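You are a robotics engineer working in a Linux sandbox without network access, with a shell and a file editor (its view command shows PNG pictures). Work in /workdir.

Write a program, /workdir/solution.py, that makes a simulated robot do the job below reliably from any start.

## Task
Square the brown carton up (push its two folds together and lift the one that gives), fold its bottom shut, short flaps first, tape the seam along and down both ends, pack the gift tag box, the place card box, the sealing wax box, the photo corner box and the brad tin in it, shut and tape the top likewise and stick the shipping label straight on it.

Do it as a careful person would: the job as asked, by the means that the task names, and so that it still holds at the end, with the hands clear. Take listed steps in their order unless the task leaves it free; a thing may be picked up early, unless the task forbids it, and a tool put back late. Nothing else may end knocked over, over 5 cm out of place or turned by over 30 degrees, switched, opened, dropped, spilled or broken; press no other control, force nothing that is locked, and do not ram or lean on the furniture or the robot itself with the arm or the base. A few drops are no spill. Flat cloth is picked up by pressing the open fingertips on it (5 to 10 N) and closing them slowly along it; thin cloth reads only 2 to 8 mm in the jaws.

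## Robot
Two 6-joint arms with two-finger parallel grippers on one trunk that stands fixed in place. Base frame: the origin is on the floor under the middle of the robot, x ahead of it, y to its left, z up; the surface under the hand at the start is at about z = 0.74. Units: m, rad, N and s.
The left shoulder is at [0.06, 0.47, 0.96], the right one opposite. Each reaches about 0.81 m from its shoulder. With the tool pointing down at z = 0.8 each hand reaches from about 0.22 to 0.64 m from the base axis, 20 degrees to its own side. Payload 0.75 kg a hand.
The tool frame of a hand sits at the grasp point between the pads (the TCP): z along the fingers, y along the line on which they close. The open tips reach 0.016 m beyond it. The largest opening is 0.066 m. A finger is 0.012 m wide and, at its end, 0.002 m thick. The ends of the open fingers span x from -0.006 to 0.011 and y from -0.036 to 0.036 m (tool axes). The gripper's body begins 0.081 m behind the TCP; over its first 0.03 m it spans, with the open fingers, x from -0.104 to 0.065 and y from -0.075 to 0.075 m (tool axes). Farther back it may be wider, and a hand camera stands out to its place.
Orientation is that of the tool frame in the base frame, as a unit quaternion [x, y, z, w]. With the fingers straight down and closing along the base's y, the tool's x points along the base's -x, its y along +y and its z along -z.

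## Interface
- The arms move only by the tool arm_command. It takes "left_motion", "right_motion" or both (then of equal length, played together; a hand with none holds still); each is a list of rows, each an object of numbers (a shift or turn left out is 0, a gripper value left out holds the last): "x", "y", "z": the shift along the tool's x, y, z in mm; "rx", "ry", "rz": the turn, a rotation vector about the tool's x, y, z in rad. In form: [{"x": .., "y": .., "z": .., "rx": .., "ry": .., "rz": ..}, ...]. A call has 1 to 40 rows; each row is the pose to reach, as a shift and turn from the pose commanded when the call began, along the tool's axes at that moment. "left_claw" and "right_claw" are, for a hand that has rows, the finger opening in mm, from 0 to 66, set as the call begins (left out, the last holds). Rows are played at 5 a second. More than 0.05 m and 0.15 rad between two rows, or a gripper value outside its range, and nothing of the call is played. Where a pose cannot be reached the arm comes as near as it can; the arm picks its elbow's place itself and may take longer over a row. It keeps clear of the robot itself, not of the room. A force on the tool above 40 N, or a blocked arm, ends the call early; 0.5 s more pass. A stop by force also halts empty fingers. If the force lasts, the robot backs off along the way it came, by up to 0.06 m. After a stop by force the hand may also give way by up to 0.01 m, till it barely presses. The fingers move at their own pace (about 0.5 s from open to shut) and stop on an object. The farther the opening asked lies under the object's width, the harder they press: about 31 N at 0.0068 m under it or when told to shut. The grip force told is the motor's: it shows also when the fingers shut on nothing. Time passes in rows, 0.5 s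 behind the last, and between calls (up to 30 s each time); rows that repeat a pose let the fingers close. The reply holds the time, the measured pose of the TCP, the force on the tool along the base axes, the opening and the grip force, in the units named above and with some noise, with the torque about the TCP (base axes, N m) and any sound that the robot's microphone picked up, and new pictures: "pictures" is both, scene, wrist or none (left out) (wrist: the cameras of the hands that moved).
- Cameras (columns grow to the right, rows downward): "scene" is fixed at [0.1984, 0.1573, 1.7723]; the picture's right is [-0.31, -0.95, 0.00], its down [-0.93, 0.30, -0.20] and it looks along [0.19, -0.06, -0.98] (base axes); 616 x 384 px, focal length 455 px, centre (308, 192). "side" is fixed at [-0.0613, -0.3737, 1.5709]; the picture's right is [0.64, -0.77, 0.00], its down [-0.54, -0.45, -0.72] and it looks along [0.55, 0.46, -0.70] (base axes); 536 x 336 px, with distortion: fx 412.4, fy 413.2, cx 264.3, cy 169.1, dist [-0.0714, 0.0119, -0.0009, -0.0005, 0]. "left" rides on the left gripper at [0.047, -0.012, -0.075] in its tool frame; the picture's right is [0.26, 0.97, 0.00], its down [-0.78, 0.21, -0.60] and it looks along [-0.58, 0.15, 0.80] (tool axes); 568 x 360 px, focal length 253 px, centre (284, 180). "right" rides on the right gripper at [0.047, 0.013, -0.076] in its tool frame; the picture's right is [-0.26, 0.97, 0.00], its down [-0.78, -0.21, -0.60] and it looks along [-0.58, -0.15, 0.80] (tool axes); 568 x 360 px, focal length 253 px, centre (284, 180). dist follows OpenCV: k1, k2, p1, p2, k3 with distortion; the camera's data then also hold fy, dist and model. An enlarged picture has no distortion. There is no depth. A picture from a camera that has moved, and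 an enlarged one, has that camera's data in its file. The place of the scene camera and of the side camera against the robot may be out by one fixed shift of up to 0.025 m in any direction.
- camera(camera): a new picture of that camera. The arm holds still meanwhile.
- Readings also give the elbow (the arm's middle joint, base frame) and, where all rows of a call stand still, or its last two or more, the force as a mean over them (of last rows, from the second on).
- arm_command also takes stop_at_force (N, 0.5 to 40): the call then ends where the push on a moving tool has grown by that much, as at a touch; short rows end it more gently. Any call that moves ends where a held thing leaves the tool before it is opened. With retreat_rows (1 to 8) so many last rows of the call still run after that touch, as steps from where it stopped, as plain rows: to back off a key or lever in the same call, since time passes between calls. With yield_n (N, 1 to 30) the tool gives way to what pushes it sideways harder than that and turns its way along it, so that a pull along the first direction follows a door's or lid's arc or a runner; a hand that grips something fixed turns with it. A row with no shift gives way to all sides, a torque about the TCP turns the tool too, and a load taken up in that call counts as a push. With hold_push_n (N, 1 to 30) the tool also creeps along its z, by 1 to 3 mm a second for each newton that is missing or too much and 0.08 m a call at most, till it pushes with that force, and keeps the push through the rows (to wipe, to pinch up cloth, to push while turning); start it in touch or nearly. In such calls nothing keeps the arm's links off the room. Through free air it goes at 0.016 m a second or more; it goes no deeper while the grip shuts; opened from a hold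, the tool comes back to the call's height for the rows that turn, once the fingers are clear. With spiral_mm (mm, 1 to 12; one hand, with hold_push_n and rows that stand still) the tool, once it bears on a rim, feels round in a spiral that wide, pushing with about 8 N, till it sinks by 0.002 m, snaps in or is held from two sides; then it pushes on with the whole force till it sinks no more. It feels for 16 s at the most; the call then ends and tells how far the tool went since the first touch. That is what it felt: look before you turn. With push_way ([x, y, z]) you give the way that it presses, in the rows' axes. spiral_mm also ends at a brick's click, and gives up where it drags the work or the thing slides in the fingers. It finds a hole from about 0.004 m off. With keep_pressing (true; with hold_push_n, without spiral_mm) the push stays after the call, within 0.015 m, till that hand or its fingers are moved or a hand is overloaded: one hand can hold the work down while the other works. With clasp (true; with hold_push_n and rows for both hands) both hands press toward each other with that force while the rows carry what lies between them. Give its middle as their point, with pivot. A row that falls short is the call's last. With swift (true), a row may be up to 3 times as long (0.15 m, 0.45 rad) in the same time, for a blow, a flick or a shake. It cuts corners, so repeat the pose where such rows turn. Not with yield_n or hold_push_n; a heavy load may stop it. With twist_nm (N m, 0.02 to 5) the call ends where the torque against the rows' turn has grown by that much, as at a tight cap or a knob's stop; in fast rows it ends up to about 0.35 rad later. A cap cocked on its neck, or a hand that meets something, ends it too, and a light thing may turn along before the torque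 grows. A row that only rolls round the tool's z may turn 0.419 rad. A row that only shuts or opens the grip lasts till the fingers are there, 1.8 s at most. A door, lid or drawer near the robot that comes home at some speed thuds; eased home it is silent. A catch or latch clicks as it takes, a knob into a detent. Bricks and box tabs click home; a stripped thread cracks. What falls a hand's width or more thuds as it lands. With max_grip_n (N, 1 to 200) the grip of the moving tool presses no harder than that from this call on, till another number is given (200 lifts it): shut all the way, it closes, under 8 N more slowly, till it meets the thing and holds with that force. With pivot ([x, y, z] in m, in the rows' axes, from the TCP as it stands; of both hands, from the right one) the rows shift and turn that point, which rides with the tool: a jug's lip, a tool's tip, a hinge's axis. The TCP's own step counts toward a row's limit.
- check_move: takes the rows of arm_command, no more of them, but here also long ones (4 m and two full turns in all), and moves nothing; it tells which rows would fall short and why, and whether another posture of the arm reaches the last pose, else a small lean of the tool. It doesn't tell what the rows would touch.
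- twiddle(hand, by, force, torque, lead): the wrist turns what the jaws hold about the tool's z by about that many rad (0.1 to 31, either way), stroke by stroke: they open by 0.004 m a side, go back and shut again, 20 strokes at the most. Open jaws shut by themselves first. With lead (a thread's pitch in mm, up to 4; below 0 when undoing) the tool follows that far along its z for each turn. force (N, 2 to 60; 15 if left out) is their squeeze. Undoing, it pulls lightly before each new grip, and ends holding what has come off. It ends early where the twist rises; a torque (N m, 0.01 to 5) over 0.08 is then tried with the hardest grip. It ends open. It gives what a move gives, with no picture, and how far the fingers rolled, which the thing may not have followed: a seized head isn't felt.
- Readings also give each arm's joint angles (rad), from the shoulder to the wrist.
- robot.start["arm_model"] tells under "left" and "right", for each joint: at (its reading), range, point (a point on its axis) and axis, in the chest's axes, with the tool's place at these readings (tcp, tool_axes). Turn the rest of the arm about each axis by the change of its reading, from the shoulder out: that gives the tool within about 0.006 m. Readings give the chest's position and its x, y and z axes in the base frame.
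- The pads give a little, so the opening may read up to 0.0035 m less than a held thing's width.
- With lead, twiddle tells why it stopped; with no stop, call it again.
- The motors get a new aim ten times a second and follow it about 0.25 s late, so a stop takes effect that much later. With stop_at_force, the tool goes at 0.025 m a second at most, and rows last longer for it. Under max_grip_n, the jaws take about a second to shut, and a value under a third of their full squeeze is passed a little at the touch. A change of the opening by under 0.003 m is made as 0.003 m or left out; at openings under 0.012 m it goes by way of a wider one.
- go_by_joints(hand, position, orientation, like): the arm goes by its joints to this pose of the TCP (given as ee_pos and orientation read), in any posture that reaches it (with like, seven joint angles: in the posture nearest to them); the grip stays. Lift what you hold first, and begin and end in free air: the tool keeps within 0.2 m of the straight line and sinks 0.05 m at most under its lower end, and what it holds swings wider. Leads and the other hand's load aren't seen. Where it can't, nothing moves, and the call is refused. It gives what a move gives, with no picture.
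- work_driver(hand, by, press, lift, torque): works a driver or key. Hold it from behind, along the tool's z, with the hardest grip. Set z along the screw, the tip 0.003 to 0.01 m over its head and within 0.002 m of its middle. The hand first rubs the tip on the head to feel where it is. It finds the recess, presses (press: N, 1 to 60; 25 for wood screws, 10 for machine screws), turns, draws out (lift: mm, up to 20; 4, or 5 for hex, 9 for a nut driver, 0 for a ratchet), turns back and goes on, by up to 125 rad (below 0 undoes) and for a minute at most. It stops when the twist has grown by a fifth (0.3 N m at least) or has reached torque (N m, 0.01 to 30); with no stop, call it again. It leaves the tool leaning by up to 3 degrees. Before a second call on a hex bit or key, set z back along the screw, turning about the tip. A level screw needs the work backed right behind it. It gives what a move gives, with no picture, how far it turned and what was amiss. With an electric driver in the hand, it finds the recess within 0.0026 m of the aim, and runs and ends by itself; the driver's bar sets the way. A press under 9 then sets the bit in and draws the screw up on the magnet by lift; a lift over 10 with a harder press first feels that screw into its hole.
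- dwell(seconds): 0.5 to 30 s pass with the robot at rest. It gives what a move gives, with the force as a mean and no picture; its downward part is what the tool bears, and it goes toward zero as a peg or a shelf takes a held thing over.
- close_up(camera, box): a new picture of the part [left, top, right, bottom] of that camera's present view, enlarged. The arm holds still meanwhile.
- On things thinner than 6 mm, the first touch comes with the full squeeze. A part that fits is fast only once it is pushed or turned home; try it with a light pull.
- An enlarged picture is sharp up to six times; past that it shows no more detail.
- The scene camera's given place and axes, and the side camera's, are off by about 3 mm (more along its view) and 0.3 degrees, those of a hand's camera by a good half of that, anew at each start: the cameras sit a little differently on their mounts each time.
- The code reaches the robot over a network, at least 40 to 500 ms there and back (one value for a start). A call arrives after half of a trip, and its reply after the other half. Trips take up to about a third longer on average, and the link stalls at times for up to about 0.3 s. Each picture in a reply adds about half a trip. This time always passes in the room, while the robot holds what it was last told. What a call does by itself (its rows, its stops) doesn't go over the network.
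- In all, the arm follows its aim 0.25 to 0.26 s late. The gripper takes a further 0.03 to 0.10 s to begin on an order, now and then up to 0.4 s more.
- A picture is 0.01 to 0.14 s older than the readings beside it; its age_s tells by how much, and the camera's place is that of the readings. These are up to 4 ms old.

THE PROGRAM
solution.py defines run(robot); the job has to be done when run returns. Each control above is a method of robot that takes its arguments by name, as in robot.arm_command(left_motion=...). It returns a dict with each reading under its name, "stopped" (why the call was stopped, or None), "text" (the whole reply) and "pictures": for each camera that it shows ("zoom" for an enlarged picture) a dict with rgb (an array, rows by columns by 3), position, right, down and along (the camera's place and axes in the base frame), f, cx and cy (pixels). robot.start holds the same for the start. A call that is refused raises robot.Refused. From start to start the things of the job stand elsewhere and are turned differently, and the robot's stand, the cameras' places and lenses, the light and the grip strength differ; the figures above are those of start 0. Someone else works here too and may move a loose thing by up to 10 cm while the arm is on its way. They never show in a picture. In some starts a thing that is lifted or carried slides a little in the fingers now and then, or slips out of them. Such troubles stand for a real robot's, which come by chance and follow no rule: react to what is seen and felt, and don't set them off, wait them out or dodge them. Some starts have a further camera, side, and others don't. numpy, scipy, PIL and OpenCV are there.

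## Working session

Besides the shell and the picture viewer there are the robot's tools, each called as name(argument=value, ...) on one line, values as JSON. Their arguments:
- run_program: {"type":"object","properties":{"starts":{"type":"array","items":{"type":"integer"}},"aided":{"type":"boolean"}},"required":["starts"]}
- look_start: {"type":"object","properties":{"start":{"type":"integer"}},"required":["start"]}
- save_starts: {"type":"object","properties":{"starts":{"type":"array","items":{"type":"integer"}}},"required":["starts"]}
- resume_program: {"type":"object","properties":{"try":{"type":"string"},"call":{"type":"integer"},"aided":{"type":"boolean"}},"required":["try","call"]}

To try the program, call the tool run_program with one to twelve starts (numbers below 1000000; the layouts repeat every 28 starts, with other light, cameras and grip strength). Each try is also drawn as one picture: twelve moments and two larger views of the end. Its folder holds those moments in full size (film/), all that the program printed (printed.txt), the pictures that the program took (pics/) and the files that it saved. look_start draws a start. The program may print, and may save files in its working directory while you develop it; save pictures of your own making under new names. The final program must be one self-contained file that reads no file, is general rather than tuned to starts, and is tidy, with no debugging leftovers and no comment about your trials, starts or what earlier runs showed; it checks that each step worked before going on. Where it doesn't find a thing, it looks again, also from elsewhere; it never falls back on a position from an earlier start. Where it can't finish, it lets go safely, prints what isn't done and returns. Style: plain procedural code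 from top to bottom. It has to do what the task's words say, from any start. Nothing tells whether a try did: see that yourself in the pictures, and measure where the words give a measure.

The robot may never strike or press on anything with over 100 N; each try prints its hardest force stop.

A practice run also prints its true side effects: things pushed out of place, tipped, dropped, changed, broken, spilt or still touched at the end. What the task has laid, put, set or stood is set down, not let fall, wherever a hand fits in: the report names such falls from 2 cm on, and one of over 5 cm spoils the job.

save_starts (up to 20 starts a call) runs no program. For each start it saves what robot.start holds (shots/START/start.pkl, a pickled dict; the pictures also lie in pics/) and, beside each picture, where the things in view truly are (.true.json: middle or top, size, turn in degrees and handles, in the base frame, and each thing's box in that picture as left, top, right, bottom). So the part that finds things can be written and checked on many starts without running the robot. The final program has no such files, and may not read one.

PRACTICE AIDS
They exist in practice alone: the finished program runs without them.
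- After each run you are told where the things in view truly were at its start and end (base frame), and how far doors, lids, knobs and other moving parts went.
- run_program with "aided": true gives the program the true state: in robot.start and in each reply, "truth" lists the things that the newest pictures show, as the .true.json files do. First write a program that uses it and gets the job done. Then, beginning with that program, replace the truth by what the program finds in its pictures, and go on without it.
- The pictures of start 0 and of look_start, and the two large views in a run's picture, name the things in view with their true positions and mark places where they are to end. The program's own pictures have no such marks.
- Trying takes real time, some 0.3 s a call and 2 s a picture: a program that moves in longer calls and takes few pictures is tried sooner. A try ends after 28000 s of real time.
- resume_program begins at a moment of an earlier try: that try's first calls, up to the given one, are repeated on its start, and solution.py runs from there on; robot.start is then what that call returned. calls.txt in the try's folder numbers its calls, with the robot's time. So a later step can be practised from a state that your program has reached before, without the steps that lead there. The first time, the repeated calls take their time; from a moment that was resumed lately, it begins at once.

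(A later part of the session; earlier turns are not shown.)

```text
truly, parts that move: brown carton back bottom flap turns from 90 (shut) to 0 (open) degrees: 0 at the start, -1.4 to 90.6 on the way, 90 at the end; brown carton front bottom flap turns from 90 (shut) to 0 (open) degrees: 0 at the start, -1.4 to 90.6 on the way, 90 at the end; brown carton right bottom flap turns from 90 (shut) to 0 (open) degrees: -0 at the start, -0 to 163.4 on the way, 89.7 at the end; brown carton left bottom flap turns from 90 (shut) to 0 (open) degrees: 0 at the start, 0 to 157.6 on the way, 89.7 at the end; brown carton back wall turns from 90 (shut) to 0 (open) degrees: 178 at the start, 54.1 to 178 on the way, 92.6 at the end; brown carton left wall turns from 90 (shut) to 0 (open) degrees: 2 at the start, 2 to 125.9 on the way, 87.4 at the end; brown carton back top flap turns from 90 (shut) to 0 (open) degrees: 0 at the start, -0.7 to 90.4 on the way, 90.3 at the end; brown carton front top flap turns from 90 (shut) to 0 (open) degrees: 0 at the start, -0.5 to 90.5 on the way, 90.4 at the end
DONE []

start 147: the program ran to its end; ended at 1355 s after 847 calls; force stops 0; side effects: none; picture: runs/167_start147/film.png
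truly, at the start (base frame, m): brown carton middle [0.423, 0.044, 0.742], turned -101.0 degrees; gift tag box middle [0.475, 0.331, 0.759], turned -93.0 degrees; brown carton inside top [0.381, 0.052, 0.818], turned -101.0 degrees; place card box middle [0.475, 0.241, 0.76], turned -87.0 degrees; sealing wax box middle [0.34, 0.331, 0.757], turned -87.0 degrees; photo corner box middle [0.365, 0.241, 0.758], turned -93.0 degrees; brad tin middle [0.285, 0.242, 0.756], turned -90.0 degrees; shipping label middle [0.36, -0.463, 0.815], turned -125.0 degrees; brown carton back bottom flap middle [0.31, -0.087, 0.751], turned to 0.0 degrees (shut 90.0, open 0.0); brown carton back wall middle [0.394, -0.103, 0.751], turned to 178.0 degrees (shut 90.0, open 0.0); brown carton front bottom flap middle [0.338, 0.06, 0.742], turned to 0.0 degrees (shut 90.0, open 0.0); brown carton left bottom flap middle [0.348, 0.094, 0.748], turned to 0.0 degrees (shut 90.0, open 0.0); order tray middle [0.39, 0.286, 0.745], turned -90.0 degrees; brown carton back top flap middle [0.479, -0.12, 0.751], turned to 0.0 degrees (shut 90.0, open 0.0); brown carton left wall middle [0.429, 0.078, 0.748], turned to 2.0 degrees (shut 90.0, open 0.0); brown carton front top flap middle [0.507, 0.027, 0.742], turned to 0.0 degrees (shut 90.0, open 0.0)
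truly, at the end (base frame, m): brown carton middle [0.387, 0.106, 0.79], turned -21.0 degrees; brown carton inside top [0.36, 0.034, 0.748], turned -21.0 degrees; place card box middle [0.359, 0.026, 0.787], turned 162.0 degrees; sealing wax box middle [0.386, 0.013, 0.758], turned 161.0 degrees; photo corner box middle [0.369, 0.051, 0.815], turned 162.0 degrees; brad tin middle [0.354, -0.004, 0.813], turned 161.0 degrees; shipping label middle [0.356, 0.016, 0.84], turned -111.0 degrees; label feeder middle [0.381, -0.478, 0.777], turned -125.0 degrees; checked napkin middle [0.609, -0.634, 0.76], its own corners [[0.537, -0.585, 0.741], [0.578, -0.693, 0.741], [0.577, -0.67, 0.778], [0.665, -0.513, 0.743]], 22% lying open
truly, parts that move: brown carton back bottom flap turns from 90 (shut) to 0 (open) degrees: 0 at the start, -1.5 to 90.5 on the way, 90 at the end; brown carton back wall turns from 90 (shut) to 0 (open) degrees: 178 at the start, 54.9 to 178 on the way, 92.6 at the end; brown carton front bottom flap turns from 90 (shut) to 0 (open) degrees: 0 at the start, -1.3 to 90.5 on the way, 90 at the end; brown carton left bottom flap turns from 90 (shut) to 0 (open) degrees: 0 at the start, 0 to 160.2 on the way, 89.7 at the end; brown carton back top flap turns from 90 (shut) to 0 (open) degrees: 0 at the start, -0.5 to 90.5 on the way, 90.4 at the end; brown carton left wall turns from 90 (shut) to 0 (open) degrees: 2 at the start, 2 to 125.1 on the way, 87.4 at the end; brown carton front top flap turns from 90 (shut) to 0 (open) degrees: 0 at the start, -0.7 to 90.5 on the way, 90.5 at the end; brown carton left top flap turns from 90 (shut) to 0 (open) degrees: 0 at the start, 0 to 164.7 on the way, 97 at the end
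DONE []

start 164: the program ran to its end; ended at 1478 s after 866 calls; force stops 0; side effects: none; picture: runs/167_start164/film.png
truly, at the start (base frame, m): brown carton middle [0.464, 0.114, 0.742], turned -91.0 degrees; gift tag box middle [0.565, 0.387, 0.759], turned -93.0 degrees; brown carton inside top [0.422, 0.115, 0.818], turned -91.0 degrees; place card box middle [0.564, 0.297, 0.76], turned -87.0 degrees; sealing wax box middle [0.43, 0.388, 0.757], turned -87.0 degrees; photo corner box middle [0.454, 0.298, 0.758], turned -93.0 degrees; brad tin middle [0.374, 0.299, 0.756], turned -90.0 degrees; shipping label middle [0.437, -0.438, 0.815], turned -72.0 degrees; brown carton back bottom flap middle [0.375, -0.034, 0.751], turned to 0.0 degrees (shut 90.0, open 0.0); brown carton front bottom flap middle [0.378, 0.115, 0.742], turned to 0.0 degrees (shut 90.0, open 0.0); brown carton back wall middle [0.462, -0.036, 0.751], turned to 178.0 degrees (shut 90.0, open 0.0); brown carton left bottom flap middle [0.382, 0.151, 0.748], turned to 0.0 degrees (shut 90.0, open 0.0); order tray middle [0.48, 0.343, 0.745], turned -90.0 degrees; brown carton left wall middle [0.464, 0.149, 0.748], turned to 2.0 degrees (shut 90.0, open 0.0); brown carton back top flap middle [0.548, -0.037, 0.751], turned to 0.0 degrees (shut 90.0, open 0.0); brown carton front top flap middle [0.55, 0.113, 0.742], turned to 0.0 degrees (shut 90.0, open 0.0)
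truly, at the end (base frame, m): brown carton middle [0.412, 0.119, 0.79], turned -20.0 degrees; gift tag box middle [0.359, 0.039, 0.76], turned 162.0 degrees; brown carton inside top [0.386, 0.047, 0.748], turned -20.0 degrees; place card box middle [0.385, 0.048, 0.787], turned 163.0 degrees; sealing wax box middle [0.411, 0.025, 0.758], turned 163.0 degrees; photo corner box middle [0.395, 0.063, 0.815], turned 163.0 degrees; brad tin middle [0.382, 0.01, 0.812], turned 162.0 degrees; shipping label middle [0.38, 0.037, 0.84], turned -109.0 degrees; label feeder middle [0.462, -0.43, 0.777], turned -72.0 degrees
truly, parts that move: brown carton back bottom flap turns from 90 (shut) to 0 (open) degrees: 0 at the start, -1.5 to 90.5 on the way, 90 at the end; brown carton front bottom flap turns from 90 (shut) to 0 (open) degrees: 0 at the start, -1.4 to 90.4 on the way, 90 at the end; brown carton back wall turns from 90 (shut) to 0 (open) degrees: 178 at the start, 55.1 to 178 on the way, 92.6 at the end; brown carton left bottom flap turns from 90 (shut) to 0 (open) degrees: 0 at the start, 0 to 159.3 on the way, 89.7 at the end; brown carton left wall turns from 90 (shut) to 0 (open) degrees: 2 at the start, 2 to 124.9 on the way, 87.4 at the end; brown carton back top flap turns from 90 (shut) to 0 (open) degrees: 0 at the start, -1.1 to 90.5 on the way, 90.4 at the end; brown carton front top flap turns from 90 (shut) to 0 (open) degrees: 0 at the start, -0.4 to 90.5 on the way, 90.5 at the end; brown carton left top flap turns from 90 (shut) to 0 (open) degrees: 0 at the start, 0 to 164.7 on the way, 98.1 at the end
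DONE []

start 154: the program ran to its end; ended at 1547 s after 841 calls; force stops 0; side effects: none; picture: runs/167_start154/film.png
truly, at the start (base frame, m): brown carton middle [0.465, 0.163, 0.742], turned -83.0 degrees; gift tag box middle [0.52, 0.44, 0.759], turned -93.0 degrees; brown carton inside top [0.424, 0.157, 0.818], turned -83.0 degrees; place card box middle [0.52, 0.35, 0.76], turned -87.0 degrees; sealing wax box middle [0.385, 0.44, 0.757], turned -87.0 degrees; photo corner box middle [0.41, 0.35, 0.758], turned -93.0 degrees; brad tin middle [0.33, 0.35, 0.756], turned -90.0 degrees; shipping label middle [0.448, -0.367, 0.815], turned -113.0 degrees; brown carton back bottom flap middle [0.399, 0.003, 0.751], turned to 0.0 degrees (shut 90.0, open 0.0); brown carton front bottom flap middle [0.38, 0.152, 0.742], turned to 0.0 degrees (shut 90.0, open 0.0); brown carton left bottom flap middle [0.379, 0.187, 0.748], turned to 0.0 degrees (shut 90.0, open 0.0); brown carton back wall middle [0.484, 0.014, 0.751], turned to 178.0 degrees (shut 90.0, open 0.0); brown carton left wall middle [0.461, 0.197, 0.748], turned to 2.0 degrees (shut 90.0, open 0.0); blue tape gun middle [0.418, -0.193, 0.769], turned -5.0 degrees; order tray middle [0.435, 0.395, 0.745], turned -90.0 degrees; brown carton back top flap middle [0.57, 0.025, 0.751], turned to 0.0 degrees (shut 90.0, open 0.0)
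truly, at the end (base frame, m): brown carton middle [0.382, 0.139, 0.79], turned -18.0 degrees; gift tag box middle [0.334, 0.056, 0.76], turned 165.0 degrees; brown carton inside top [0.358, 0.066, 0.748], turned -18.0 degrees; place card box middle [0.357, 0.06, 0.787], turned 164.0 degrees; sealing wax box middle [0.386, 0.043, 0.758], turned 164.0 degrees; photo corner box middle [0.368, 0.083, 0.815], turned 164.0 degrees; brad tin middle [0.353, 0.032, 0.813], turned 165.0 degrees; shipping label middle [0.354, 0.049, 0.84], turned -109.0 degrees; order tray middle [0.435, 0.395, 0.745], turned -90.0 degrees; teal t-shirt middle [0.63, 0.623, 0.776], its own corners (two of the hem, then the upper outer ends) [[0.635, 0.544, 0.745], [0.627, 0.616, 0.745], [0.729, 0.673, 0.745], [0.554, 0.568, 0.745]], the middle of its top edge [0.653, 0.707, 0.749], 20% lying open
truly, parts that move: brown carton back bottom flap turns from 90 (shut) to 0 (open) degrees: 0 at the start, -1.5 to 90.6 on the way, 90 at the end; brown carton front bottom flap turns from 90 (shut) to 0 (open) degrees: 0 at the start, -1.4 to 90.5 on the way, 90 at the end; brown carton left bottom flap turns from 90 (shut) to 0 (open) degrees: 0 at the start, 0 to 161.9 on the way, 89.7 at the end; brown carton back wall turns from 90 (shut) to 0 (open) degrees: 178 at the start, 54 to 178 on the way, 92.6 at the end; brown carton left wall turns from 90 (shut) to 0 (open) degrees: 2 at the start, 2 to 126 on the way, 87.4 at the end; brown carton back top flap turns from 90 (shut) to 0 (open) degrees: 0 at the start, -0.4 to 90.5 on the way, 90.4 at the end; brown carton right top flap turns from 90 (shut) to 0 (open) degrees: -0 at the start, -0 to 160.5 on the way, 94.5 at the end; brown carton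 left top flap turns from 90 (shut) to 0 (open) degrees: 0 at the start, 0 to 159 on the way, 91.1 at the end
DONE []

start 155: the program ran to its end; ended at 1521 s after 883 calls; force stops 0; side effects: none; picture: runs/167_start155/film.png
truly, at the start (base frame, m): brown carton middle [0.436, 0.148, 0.742], turned -90.0 degrees; gift tag box middle [0.518, 0.432, 0.759], turned -94.0 degrees; brown carton inside top [0.394, 0.148, 0.818], turned -90.0 degrees; place card box middle [0.517, 0.342, 0.76], turned -88.0 degrees; sealing wax box middle [0.383, 0.433, 0.757], turned -88.0 degrees; photo corner box middle [0.407, 0.343, 0.758], turned -94.0 degrees; brad tin middle [0.327, 0.344, 0.756], turned -91.0 degrees; shipping label middle [0.365, -0.387, 0.815], turned -82.0 degrees; brown carton back bottom flap middle [0.35, -0.002, 0.751], turned to 0.0 degrees (shut 90.0, open 0.0); brown carton back wall middle [0.436, -0.002, 0.751], turned to 178.0 degrees (shut 90.0, open 0.0); brown carton front bottom flap middle [0.349, 0.148, 0.742], turned to 0.0 degrees (shut 90.0, open 0.0); brown carton left bottom flap middle [0.353, 0.183, 0.748], turned to 0.0 degrees (shut 90.0, open 0.0); order tray middle [0.432, 0.388, 0.745], turned -91.0 degrees; brown carton left wall middle [0.435, 0.183, 0.748], turned to 2.0 degrees (shut 90.0, open 0.0); brown carton back top flap middle [0.522, -0.001, 0.751], turned to 0.0 degrees (shut 90.0, open 0.0); blue tape gun middle [0.413, -0.232, 0.769], turned 2.0 degrees
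truly, at the end (base frame, m): brown carton middle [0.386, 0.095, 0.79], turned -22.0 degrees; gift tag box middle [0.334, 0.02, 0.76], turned 160.0 degrees; brown carton inside top [0.358, 0.024, 0.748], turned -22.0 degrees; place card box middle [0.356, 0.019, 0.787], turned 161.0 degrees; sealing wax box middle [0.381, 0.002, 0.758], turned 160.0 degrees; photo corner box middle [0.371, 0.042, 0.815], turned 160.0 degrees; brad tin middle [0.351, -0.014, 0.813], turned 159.0 degrees; shipping label middle [0.357, 0.005, 0.84], turned -112.0 degrees; label feeder middle [0.391, -0.383, 0.777], turned -82.0 degrees
truly, parts that move: brown carton back bottom flap turns from 90 (shut) to 0 (open) degrees: 0 at the start, -1.5 to 90.6 on the way, 90 at the end; brown carton back wall turns from 90 (shut) to 0 (open) degrees: 178 at the start, 54.7 to 178 on the way, 92.6 at the end; brown carton front bottom flap turns from 90 (shut) to 0 (open) degrees: 0 at the start, -1.3 to 90.5 on the way, 90 at the end; brown carton left bottom flap turns from 90 (shut) to 0 (open) degrees: 0 at the start, 0 to 160.4 on the way, 89.7 at the end; brown carton left wall turns from 90 (shut) to 0 (open) degrees: 2 at the start, 2 to 125.3 on the way, 87.4 at the end; brown carton back top flap turns from 90 (shut) to 0 (open) degrees: 0 at the start, 0 to 90.5 on the way, 90.4 at the end; brown carton front top flap turns from 90 (shut) to 0 (open) degrees: 0 at the start, -0.7 to 90.5 on the way, 90.5 at the end; brown carton left top flap turns from 90 (shut) to 0 (open) degrees: 0 at the start, 0 to 165.8 on the way, 96.3 at the end
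DONE []

start 156: the program ran to its end; ended at 1324 s after 817 calls; force stops 0; side effects: none; picture: runs/167_start156/film.png
truly, at the start (base frame, m): gift tag box middle [0.514, 0.437, 0.759], turned -91.0 degrees; brown carton inside top [0.431, 0.16, 0.818], turned -109.0 degrees; place card box middle [0.517, 0.347, 0.76], turned -85.0 degrees; sealing wax box middle [0.379, 0.432, 0.757], turned -85.0 degrees; photo corner box middle [0.407, 0.343, 0.758], turned -91.0 degrees; brad tin middle [0.327, 0.34, 0.756], turned -88.0 degrees; shipping label middle [0.396, -0.366, 0.815], turned -87.0 degrees; brown carton back bottom flap middle [0.341, 0.032, 0.751], turned to 0.0 degrees (shut 90.0, open 0.0); brown carton back wall middle [0.423, 0.005, 0.751], turned to 178.0 degrees (shut 90.0, open 0.0); brown carton right wall middle [0.411, -0.029, 0.744], turned to 2.0 degrees (shut 90.0, open 0.0); brown carton back top flap middle [0.504, -0.023, 0.751], turned to 0.0 degrees (shut 90.0, open 0.0); order tray middle [0.431, 0.389, 0.745], turned -88.0 degrees; brown carton front bottom flap middle [0.389, 0.174, 0.742], turned to 0.0 degrees (shut 90.0, open 0.0); brown carton left bottom flap middle [0.404, 0.206, 0.748], turned to 0.0 degrees (shut 90.0, open 0.0); blue tape gun middle [0.408, -0.209, 0.769], turned 6.0 degrees; brown carton left wall middle [0.482, 0.18, 0.748], turned to 2.0 degrees (shut 90.0, open 0.0)
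truly, at the end (base frame, m): brown carton middle [0.379, 0.141, 0.79], turned -19.0 degrees; gift tag box middle [0.329, 0.061, 0.76], turned 162.0 degrees; brown carton inside top [0.354, 0.068, 0.748], turned -19.0 degrees; place card box middle [0.353, 0.062, 0.787], turned 164.0 degrees; sealing wax box middle [0.381, 0.046, 0.758], turned 163.0 degrees; photo corner box middle [0.364, 0.086, 0.815], turned 163.0 degrees; brad tin middle [0.351, 0.03, 0.812], turned 167.0 degrees; shipping label middle [0.353, 0.053, 0.84], turned -110.0 degrees
truly, parts that move: brown carton back bottom flap turns from 90 (shut) to 0 (open) degrees: 0 at the start, -1.5 to 90.5 on the way, 90 at the end; brown carton back wall turns from 90 (shut) to 0 (open) degrees: 178 at the start, 53.1 to 178 on the way, 92.6 at the end; brown carton right wall turns from 90 (shut) to 0 (open) degrees: 2 at the start, 2 to 126.9 on the way, 87.4 at the end; brown carton back top flap turns from 90 (shut) to 0 (open) degrees: 0 at the start, -0.4 to 90.4 on the way, 90.4 at the end; brown carton front bottom flap turns from 90 (shut) to 0 (open) degrees: 0 at the start, -1.4 to 90.4 on the way, 90 at the end; brown carton left bottom flap turns from 90 (shut) to 0 (open) degrees: 0 at the start, 0 to 165.8 on the way, 89.7 at the end; brown carton left wall turns from 90 (shut) to 0 (open) degrees: 2 at the start, 2 to 126.9 on the way, 87.4 at the end; brown carton front top flap turns from 90 (shut) to 0 (open) degrees: 0 at the start, -0.2 to 90.5 on the way, 90.5 at the end
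DONE []

start 167: the program ran to its end; ended at 1132 s after 682 calls; force stops 4, the hardest at 40 N; side effects: none; picture: runs/167_start167/film.png
truly, at the start (base frame, m): brown carton middle [0.476, 0.025, 0.742], turned -91.0 degrees; gift tag box middle [0.568, 0.33, 0.759], turned -96.0 degrees; brown carton inside top [0.434, 0.026, 0.818], turned -91.0 degrees; place card box middle [0.564, 0.24, 0.76], turned -90.0 degrees; sealing wax box middle [0.433, 0.336, 0.757], turned -90.0 degrees; photo corner box middle [0.454, 0.245, 0.758], turned -96.0 degrees; brad tin middle [0.375, 0.248, 0.756], turned -93.0 degrees; shipping label middle [0.493, -0.508, 0.815], turned -73.0 degrees; brown carton back bottom flap middle [0.386, -0.122, 0.751], turned to 0.0 degrees (shut 90.0, open 0.0); brown carton back wall middle [0.473, -0.124, 0.751], turned to 178.0 degrees (shut 90.0, open 0.0); brown carton back top flap middle [0.559, -0.126, 0.751], turned to 0.0 degrees (shut 90.0, open 0.0); brown carton front bottom flap middle [0.39, 0.027, 0.742], turned to 0.0 degrees (shut 90.0, open 0.0); order tray middle [0.481, 0.289, 0.745], turned -93.0 degrees; brown carton left bottom flap middle [0.394, 0.062, 0.748], turned to 0.0 degrees (shut 90.0, open 0.0); blue tape gun middle [0.481, -0.317, 0.769], turned 12.0 degrees; brown carton left wall middle [0.477, 0.061, 0.748], turned to 2.0 degrees (shut 90.0, open 0.0)
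truly, at the end (base frame, m): brown carton middle [0.326, -0.041, 0.79], turned 87.0 degrees; gift tag box middle [0.418, -0.067, 0.76], turned -92.0 degrees; brown carton inside top [0.402, -0.045, 0.748], turned 87.0 degrees; place card box middle [0.41, -0.045, 0.787], turned -90.0 degrees; sealing wax box middle [0.414, -0.015, 0.758], turned -91.0 degrees; photo corner box middle [0.385, -0.04, 0.815], turned -90.0 degrees; brad tin middle [0.439, -0.039, 0.813], turned -94.0 degrees; shipping label middle [0.468, -0.559, 0.815], turned -69.0 degrees; label feeder middle [0.492, -0.549, 0.777], turned -69.0 degrees
truly, parts that move: brown carton back bottom flap turns from 90 (shut) to 0 (open) degrees: 0 at the start, -1.5 to 90.5 on the way, 90 at the end; brown carton back wall turns from 90 (shut) to 0 (open) degrees: 178 at the start, 55.6 to 178 on the way, 92.6 at the end; brown carton back top flap turns from 90 (shut) to 0 (open) degrees: 0 at the start, -0.3 to 90.4 on the way, 53.1 at the end; brown carton front bottom flap turns from 90 (shut) to 0 (open) degrees: 0 at the start, -1.4 to 90.5 on the way, 90 at the end; brown carton left bottom flap turns from 90 (shut) to 0 (open) degrees: 0 at the start, 0 to 161.1 on the way, 89.7 at the end; brown carton left wall turns from 90 (shut) to 0 (open) degrees: 2 at the start, 2 to 124.4 on the way, 87.4 at the end; brown carton front top flap turns from 90 (shut) to 0 (open) degrees: 0 at the start, -0.2 to 90.5 on the way, 53.1 at the end; brown carton left top flap turns from 90 (shut) to 0 (open) degrees: 0 at the start, 0 to 165.2 on the way, 95.9 at the end
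FAILED lay_strip3 lay_strip Failed the tape gun has left the hand ['lay_strip:2170', 'run_tape:2100', 'check_grip:1838', 'see_grip:2634', 'see_grip:1831']
FAILED lay_strip3 lay_strip Failed there is no room for a hand beside the tape gun ['lay_strip:2167', 'tidy_gun:2062', 'nudge_gun:2039', 'nudge:2641', 'nudge:1257']
FAILED lay_strip3 lay_strip Failed the right hand cannot reach [ 0.59 -0.19  0.92] ['lay_strip:2167', 'tidy_gun:2064', 'handle_gun:2017', 'approach:496']
FAILED lay_strip3 lay_strip Failed the hand has missed the handle of the tape gun ['lay_strip:2167', 'tidy_gun:2064', 'handle_gun:2021']
FAILED lay_strip3 let_go Failed stopped (right hand): the force on the tool passed its limit at 40 N (the readin ['let_go:2542', 'get_clear:2523', 'hop:351']
FAILED lay_strip3 let_go Failed stopped (right hand): the force on the tool passed its limit at 40 N (the readin ['let_go:2542', 'get_clear:2523', 'hop:351']
FAILED lay_strip3 let_go Failed stopped (right hand): the force on the tool passed its limit at 40 N (the readin ['let_go:2542', 'get_clear:2523', 'hop:351']
FAILED lay_strip3 lay_strip Failed stopped (right hand): the force on the tool passed its limit at 40 N (the readin ['lay_strip:2167', 'tidy_gun:2045', 'look_for_gun:1892', 'search_gun:1864', 'park:560', 'travel:377', 'hop:351']
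FAILED lay_strip3 lay_strip Failed the right arm found no way ['lay_strip:2167', 'tidy_gun:2064', 'handle_gun:2018', 'go:445', 'play:2618', 'play:403', 'carry_on:420', 'hop:343']

start 146: the program ran to its end; ended at 1416 s after 915 calls; force stops 0; side effects: none; picture: runs/167_start146/film.png
truly, at the start (base frame, m): brown carton middle [0.428, 0.015, 0.742], turned -76.0 degrees; gift tag box middle [0.579, 0.325, 0.759], turned -93.0 degrees; brown carton inside top [0.387, 0.005, 0.818], turned -76.0 degrees; place card box middle [0.578, 0.235, 0.76], turned -87.0 degrees; sealing wax box middle [0.444, 0.326, 0.757], turned -87.0 degrees; photo corner box middle [0.468, 0.236, 0.758], turned -93.0 degrees; brad tin middle [0.388, 0.236, 0.756], turned -90.0 degrees; shipping label middle [0.439, -0.502, 0.815], turned -94.0 degrees; brown carton front bottom flap middle [0.344, -0.006, 0.742], turned to 0.0 degrees (shut 90.0, open 0.0); brown carton left bottom flap middle [0.339, 0.029, 0.748], turned to 0.0 degrees (shut 90.0, open 0.0); brown carton back bottom flap middle [0.38, -0.151, 0.751], turned to 0.0 degrees (shut 90.0, open 0.0); brown carton left wall middle [0.42, 0.049, 0.748], turned to 2.0 degrees (shut 90.0, open 0.0); brown carton back wall middle [0.463, -0.131, 0.751], turned to 178.0 degrees (shut 90.0, open 0.0); brown carton left top flap middle [0.5, 0.069, 0.748], turned to 0.0 degrees (shut 90.0, open 0.0); brown carton front top flap middle [0.512, 0.035, 0.742], turned to 0.0 degrees (shut 90.0, open 0.0); brown carton back top flap middle [0.547, -0.11, 0.751], turned to 0.0 degrees (shut 90.0, open 0.0)
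truly, at the end (base frame, m): gift tag box middle [0.355, -0.012, 0.76], turned 163.0 degrees; brown carton inside top [0.38, -0.005, 0.748], turned -19.0 degrees; place card box middle [0.379, -0.01, 0.787], turned 163.0 degrees; sealing wax box middle [0.404, -0.03, 0.758], turned 163.0 degrees; photo corner box middle [0.388, 0.013, 0.815], turned 163.0 degrees; brad tin middle [0.372, -0.04, 0.813], turned 163.0 degrees; shipping label middle [0.378, -0.022, 0.84], turned -109.0 degrees; label feeder middle [0.465, -0.504, 0.777], turned -94.0 degrees
truly, parts that move: brown carton front bottom flap turns from 90 (shut) to 0 (open) degrees: 0 at the start, -1.3 to 90.6 on the way, 90 at the end; brown carton left bottom flap turns from 90 (shut) to 0 (open) degrees: 0 at the start, 0 to 161.8 on the way, 89.7 at the end; brown carton back bottom flap turns from 90 (shut) to 0 (open) degrees: 0 at the start, -1.5 to 90.5 on the way, 90 at the end; brown carton left wall turns from 90 (shut) to 0 (open) degrees: 2 at the start, 2 to 124.3 on the way, 87.4 at the end; brown carton back wall turns from 90 (shut) to 0 (open) degrees: 178 at the start, 55.7 to 178 on the way, 92.6 at the end; brown carton left top flap turns from 90 (shut) to 0 (open) degrees: 0 at the start, 0 to 163.7 on the way, 95.1 at the end; brown carton front top flap turns from 90 (shut) to 0 (open) degrees: 0 at the start, -0.1 to 90.5 on the way, 90.4 at the end; brown carton back top flap turns from 90 (shut) to 0 (open) degrees: 0 at the start, -0.9 to 90.4 on the way, 90.4 at the end
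FAILED stand_on_top stand_on_top Failed something is in the way beside the carton ['stand_on_top:1501', 'turn_over:1460']
FAILED fold_shut2 fold_shut Failed the carton keeps being moved ['fold_shut:1646', 'fold_short_flaps:1611', 'come_to_carton:1238']
FAILED fold_shut2 fold_shut Failed the carton keeps being moved ['fold_shut:1646', 'fold_short_flaps:1611', 'come_to_carton:1238']
DONE []

start 150: the program ran to its end; ended at 1590 s after 956 calls; force stops 0; side effects: none; picture: runs/167_start150/film.png
truly, at the start (base frame, m): brown carton middle [0.494, 0.116, 0.742], turned -87.0 degrees; gift tag box middle [0.609, 0.429, 0.759], turned -90.0 degrees; brown carton inside top [0.452, 0.114, 0.818], turned -87.0 degrees; place card box middle [0.615, 0.34, 0.76], turned -84.0 degrees; sealing wax box middle [0.474, 0.421, 0.757], turned -84.0 degrees; photo corner box middle [0.505, 0.333, 0.758], turned -90.0 degrees; brad tin middle [0.425, 0.328, 0.756], turned -87.0 degrees; shipping label middle [0.566, -0.38, 0.815], turned -105.0 degrees; brown carton back bottom flap middle [0.415, -0.038, 0.751], turned to 0.0 degrees (shut 90.0, open 0.0); brown carton front bottom flap middle [0.408, 0.112, 0.742], turned to 0.0 degrees (shut 90.0, open 0.0); brown carton left bottom flap middle [0.41, 0.147, 0.748], turned to 0.0 degrees (shut 90.0, open 0.0); brown carton back wall middle [0.501, -0.034, 0.751], turned to 178.0 degrees (shut 90.0, open 0.0); order tray middle [0.527, 0.379, 0.745], turned -87.0 degrees; brown carton left wall middle [0.493, 0.151, 0.748], turned to 2.0 degrees (shut 90.0, open 0.0); blue tape gun middle [0.506, -0.221, 0.769], turned 3.0 degrees; brown carton left top flap middle [0.575, 0.155, 0.748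], turned to 0.0 degrees (shut 90.0, open 0.0)
truly, at the end (base frame, m): brown carton middle [0.426, 0.127, 0.79], turned -22.0 degrees; gift tag box middle [0.372, 0.052, 0.76], turned 160.0 degrees; brown carton inside top [0.398, 0.056, 0.748], turned -22.0 degrees; place card box middle [0.395, 0.051, 0.787], turned 161.0 degrees; sealing wax box middle [0.422, 0.033, 0.758], turned 159.0 degrees; photo corner box middle [0.405, 0.071, 0.815], turned 158.0 degrees; brad tin middle [0.391, 0.02, 0.812], turned 164.0 degrees; shipping label middle [0.398, 0.037, 0.84], turned -112.0 degrees
truly, parts that move: brown carton back bottom flap turns from 90 (shut) to 0 (open) degrees: 0 at the start, -1.5 to 90.8 on the way, 90 at the end; brown carton front bottom flap turns from 90 (shut) to 0 (open) degrees: 0 at the start, -1.4 to 90.7 on the way, 90 at the end; brown carton left bottom flap turns from 90 (shut) to 0 (open) degrees: 0 at the start, 0 to 161.5 on the way, 89.7 at the end; brown carton back wall turns from 90 (shut) to 0 (open) degrees: 178 at the start, 56.2 to 178 on the way, 92.6 at the end; brown carton left wall turns from 90 (shut) to 0 (open) degrees: 2 at the start, 2 to 123.8 on the way, 87.4 at the end; brown carton left top flap turns from 90 (shut) to 0 (open) degrees: 0 at the start, 0 to 159.7 on the way, 92.2 at the end; brown carton back top flap turns from 90 (shut) to 0 (open) degrees: 0 at the start, -0.7 to 90.4 on the way, 90.4 at the end; brown carton front top flap turns from 90 (shut) to 0 (open) degrees: 0 at the start, -1.2 to 90.4 on the way, 90.4 at the end
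FAILED stand_on_top stand_on_top Failed the carton did not turn over ['stand_on_top:1506']
FAILED stand_on_top stand_on_top Failed something is in the way beside the carton ['stand_on_top:1501', 'turn_over:1460']
FAILED stand_on_top stand_on_top Failed the carton did not turn over ['stand_on_top:1506']
DONE []
```

```bash
cd /workdir && awk '/MARK lay_strip3/{f=1} f' runs/167_start167/log.txt | cut -c1-190 | head -70
```

```text
 914 MARK lay_strip3 call 553 real 638
 914 tape gun scene 128 [ 523 -312] 2.0 m0.95
 914 tape gun scene 129 [ 522 -312] 2.0 m0.97
 914 carton 130 upright [395   6] 134.0 [91 47 90 48 90] m0.83 d [0 0] 
 924 tape gun right 131 [ 523 -314] 1.0 m0.96
 939 grip 132 F31 seat [ 1.3 -0.  -2.1  2. ] w21.9 roller [-287  286  -12]
 945 grip 134 F31 seat [-0.8  0.   0.4  1.5] w21.9 roller [-186   86  176]
 951 carton 136 upright [395   7] 134.2 [91 46 90 50 90] m0.83 d [0 0] 
 963 heard: thud
 963 FAILED lay_strip3 lay_strip Failed the tape gun has left the hand ['lay_strip:2170', 'run_tape:2100', 'check_grip:1838', 'see_grip:2634', 'see_grip:1831']
 976 tape gun scene 137 [ 632 -413] 10.8 m0.10
 976 tape gun scene 138 [ 640 -426] 2.8 m0.12
 976 carton 139 upright [394   8] 134.2 [91 90 90 90 90] m0.87 d [-1  1] 
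 976 fit_gun [140] flat 282 [539 -78 101]
 976 fit_gun [140] on its roll 1795 [548 -75 109]
 976 fit_gun [140] on its roll and the feeder 1621 [552 -77 101]
 976 fit_gun [140] on its back 1346 [549 -79 110]
 976 fit_gun [140] face down 588 [546 -81 120]
 976 fit_gun [141] flat 856 [538 -81 101]
 976 fit_gun [141] on its roll 5343 [549 -75 108]
 976 fit_gun [141] on its roll and the feeder 4981 [551 -81 101]
 976 fit_gun [141] on its back 4054 [550 -77 110]
 976 fit_gun [141] face down 1695 [537 -40 119]
 985 fit_gun [141, 142] flat -1138 [545 -84 123]
 985 fit_gun [141, 142] on its roll 5098 [549 -78 109]
 985 fit_gun [141, 142] on its roll and the feeder 8429 [549 -77 111]
 985 fit_gun [141, 142] on its back 3664 [543 -77 113]
 985 fit_gun [141, 142] face down 207 [528 -43 140]
 990 carton 143 upright [393   7] 133.7 [92 90 90 90 90] m0.82 d [-1 -1] 
 990 SLIDE on its roll and the feeder tip [-0.09  0.07  1.35] [549 -77 111] [ 515 -299   12]
1000 carton 144 upright [393   8] 133.5 [92 90 90 90 90] m0.83 d [0 0] 
1010 carton 145 upright [402 -41] 87.0 [93 90 90 90 90] m0.89 d [9 3] 
1017 tape gun scene 146 [518 -88] 110.9 m0.26
1017 tape gun scene 147 [518 -89] 110.9 m0.25
1017 carton 148 upright [404 -41] 87.5 [93 90 90 90 90] m0.89 d [1 0] 
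1017 fit_gun [149] flat 346 [521 -89 110]
1017 fit_gun [149] on its roll 1769 [550 -73 108]
1017 fit_gun [149] on its roll and the feeder 1640 [552 -77 101]
1017 fit_gun [149] on its back 1288 [550 -76 110]
1017 fit_gun [149] face down 627 [542 -83 120]
1017 fit_gun [150] flat 1089 [527 -86 107]
1017 fit_gun [150] on its roll 5395 [550 -75 107]
1017 fit_gun [150] on its roll and the feeder 5131 [553 -80 100]
1017 fit_gun [150] on its back 3941 [551 -75 109]
1017 fit_gun [150] face down 1800 [536 -44 120]
1026 fit_gun [150, 151] flat 85 [536 -87 127]
1026 fit_gun [150, 151] on its roll 5210 [551 -77 109]
1026 fit_gun [150, 151] on its roll and the feeder 8566 [553 -77 109]
1026 fit_gun [150, 151] on its back 3360 [545 -76 112]
1026 fit_gun [150, 151] face down 730 [531 -46 139]
1031 carton 152 upright [404 -41] 87.5 [93 90 90 90 90] m0.90 d [0 0] 
1031 SLIDE on its roll and the feeder tip [-0.08  0.07  1.36] [553 -77 109] [ 516 -299   12]
1031 SLIDE on its roll and the feeder  [-0.08  0.29  1.34] [553 -77 109] [ 515 -299   12]
1031 NUDGE tape gun [527  -7 775] [  42 -112    0]
1031 FAILED lay_strip3 lay_strip Failed there is no room for a hand beside the tape gun ['lay_strip:2167', 'tidy_gun:2062', 'nudge_gun:2039', 'nudge:2641', 'nudge:1257']
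1031 tape gun scene 153 [522 -88] 109.4 m0.26
1031 tape gun scene 154 [516 -91] 112.4 m0.25
1031 carton 155 upright [404 -41] 87.5 [93 90 90 90 90] m0.90 d [0 0] 
1031 fit_gun [156] flat 350 [521 -89 110]
1031 fit_gun [156] on its roll 1776 [550 -73 108]
1031 fit_gun [156] on its roll and the feeder 1645 [552 -77 101]
1031 fit_gun [156] on its back 1295 [550 -76 110]
1031 fit_gun [156] face down 628 [542 -83 120]
1031 fit_gun [157] flat 1087 [527 -86 107]
1031 fit_gun [157] on its roll 5394 [550 -75 107]
1031 fit_gun [157] on its roll and the feeder 5127 [553 -80 100]
1031 fit_gun [157] on its back 3942 [551 -75 109]
1031 fit_gun [157] face down 1779 [535 -40 120]
1044 fit_gun [157, 158] flat 241 [533 -88 128]
1044 fit_gun [157, 158] on its roll 5159 [551 -76 109]
```

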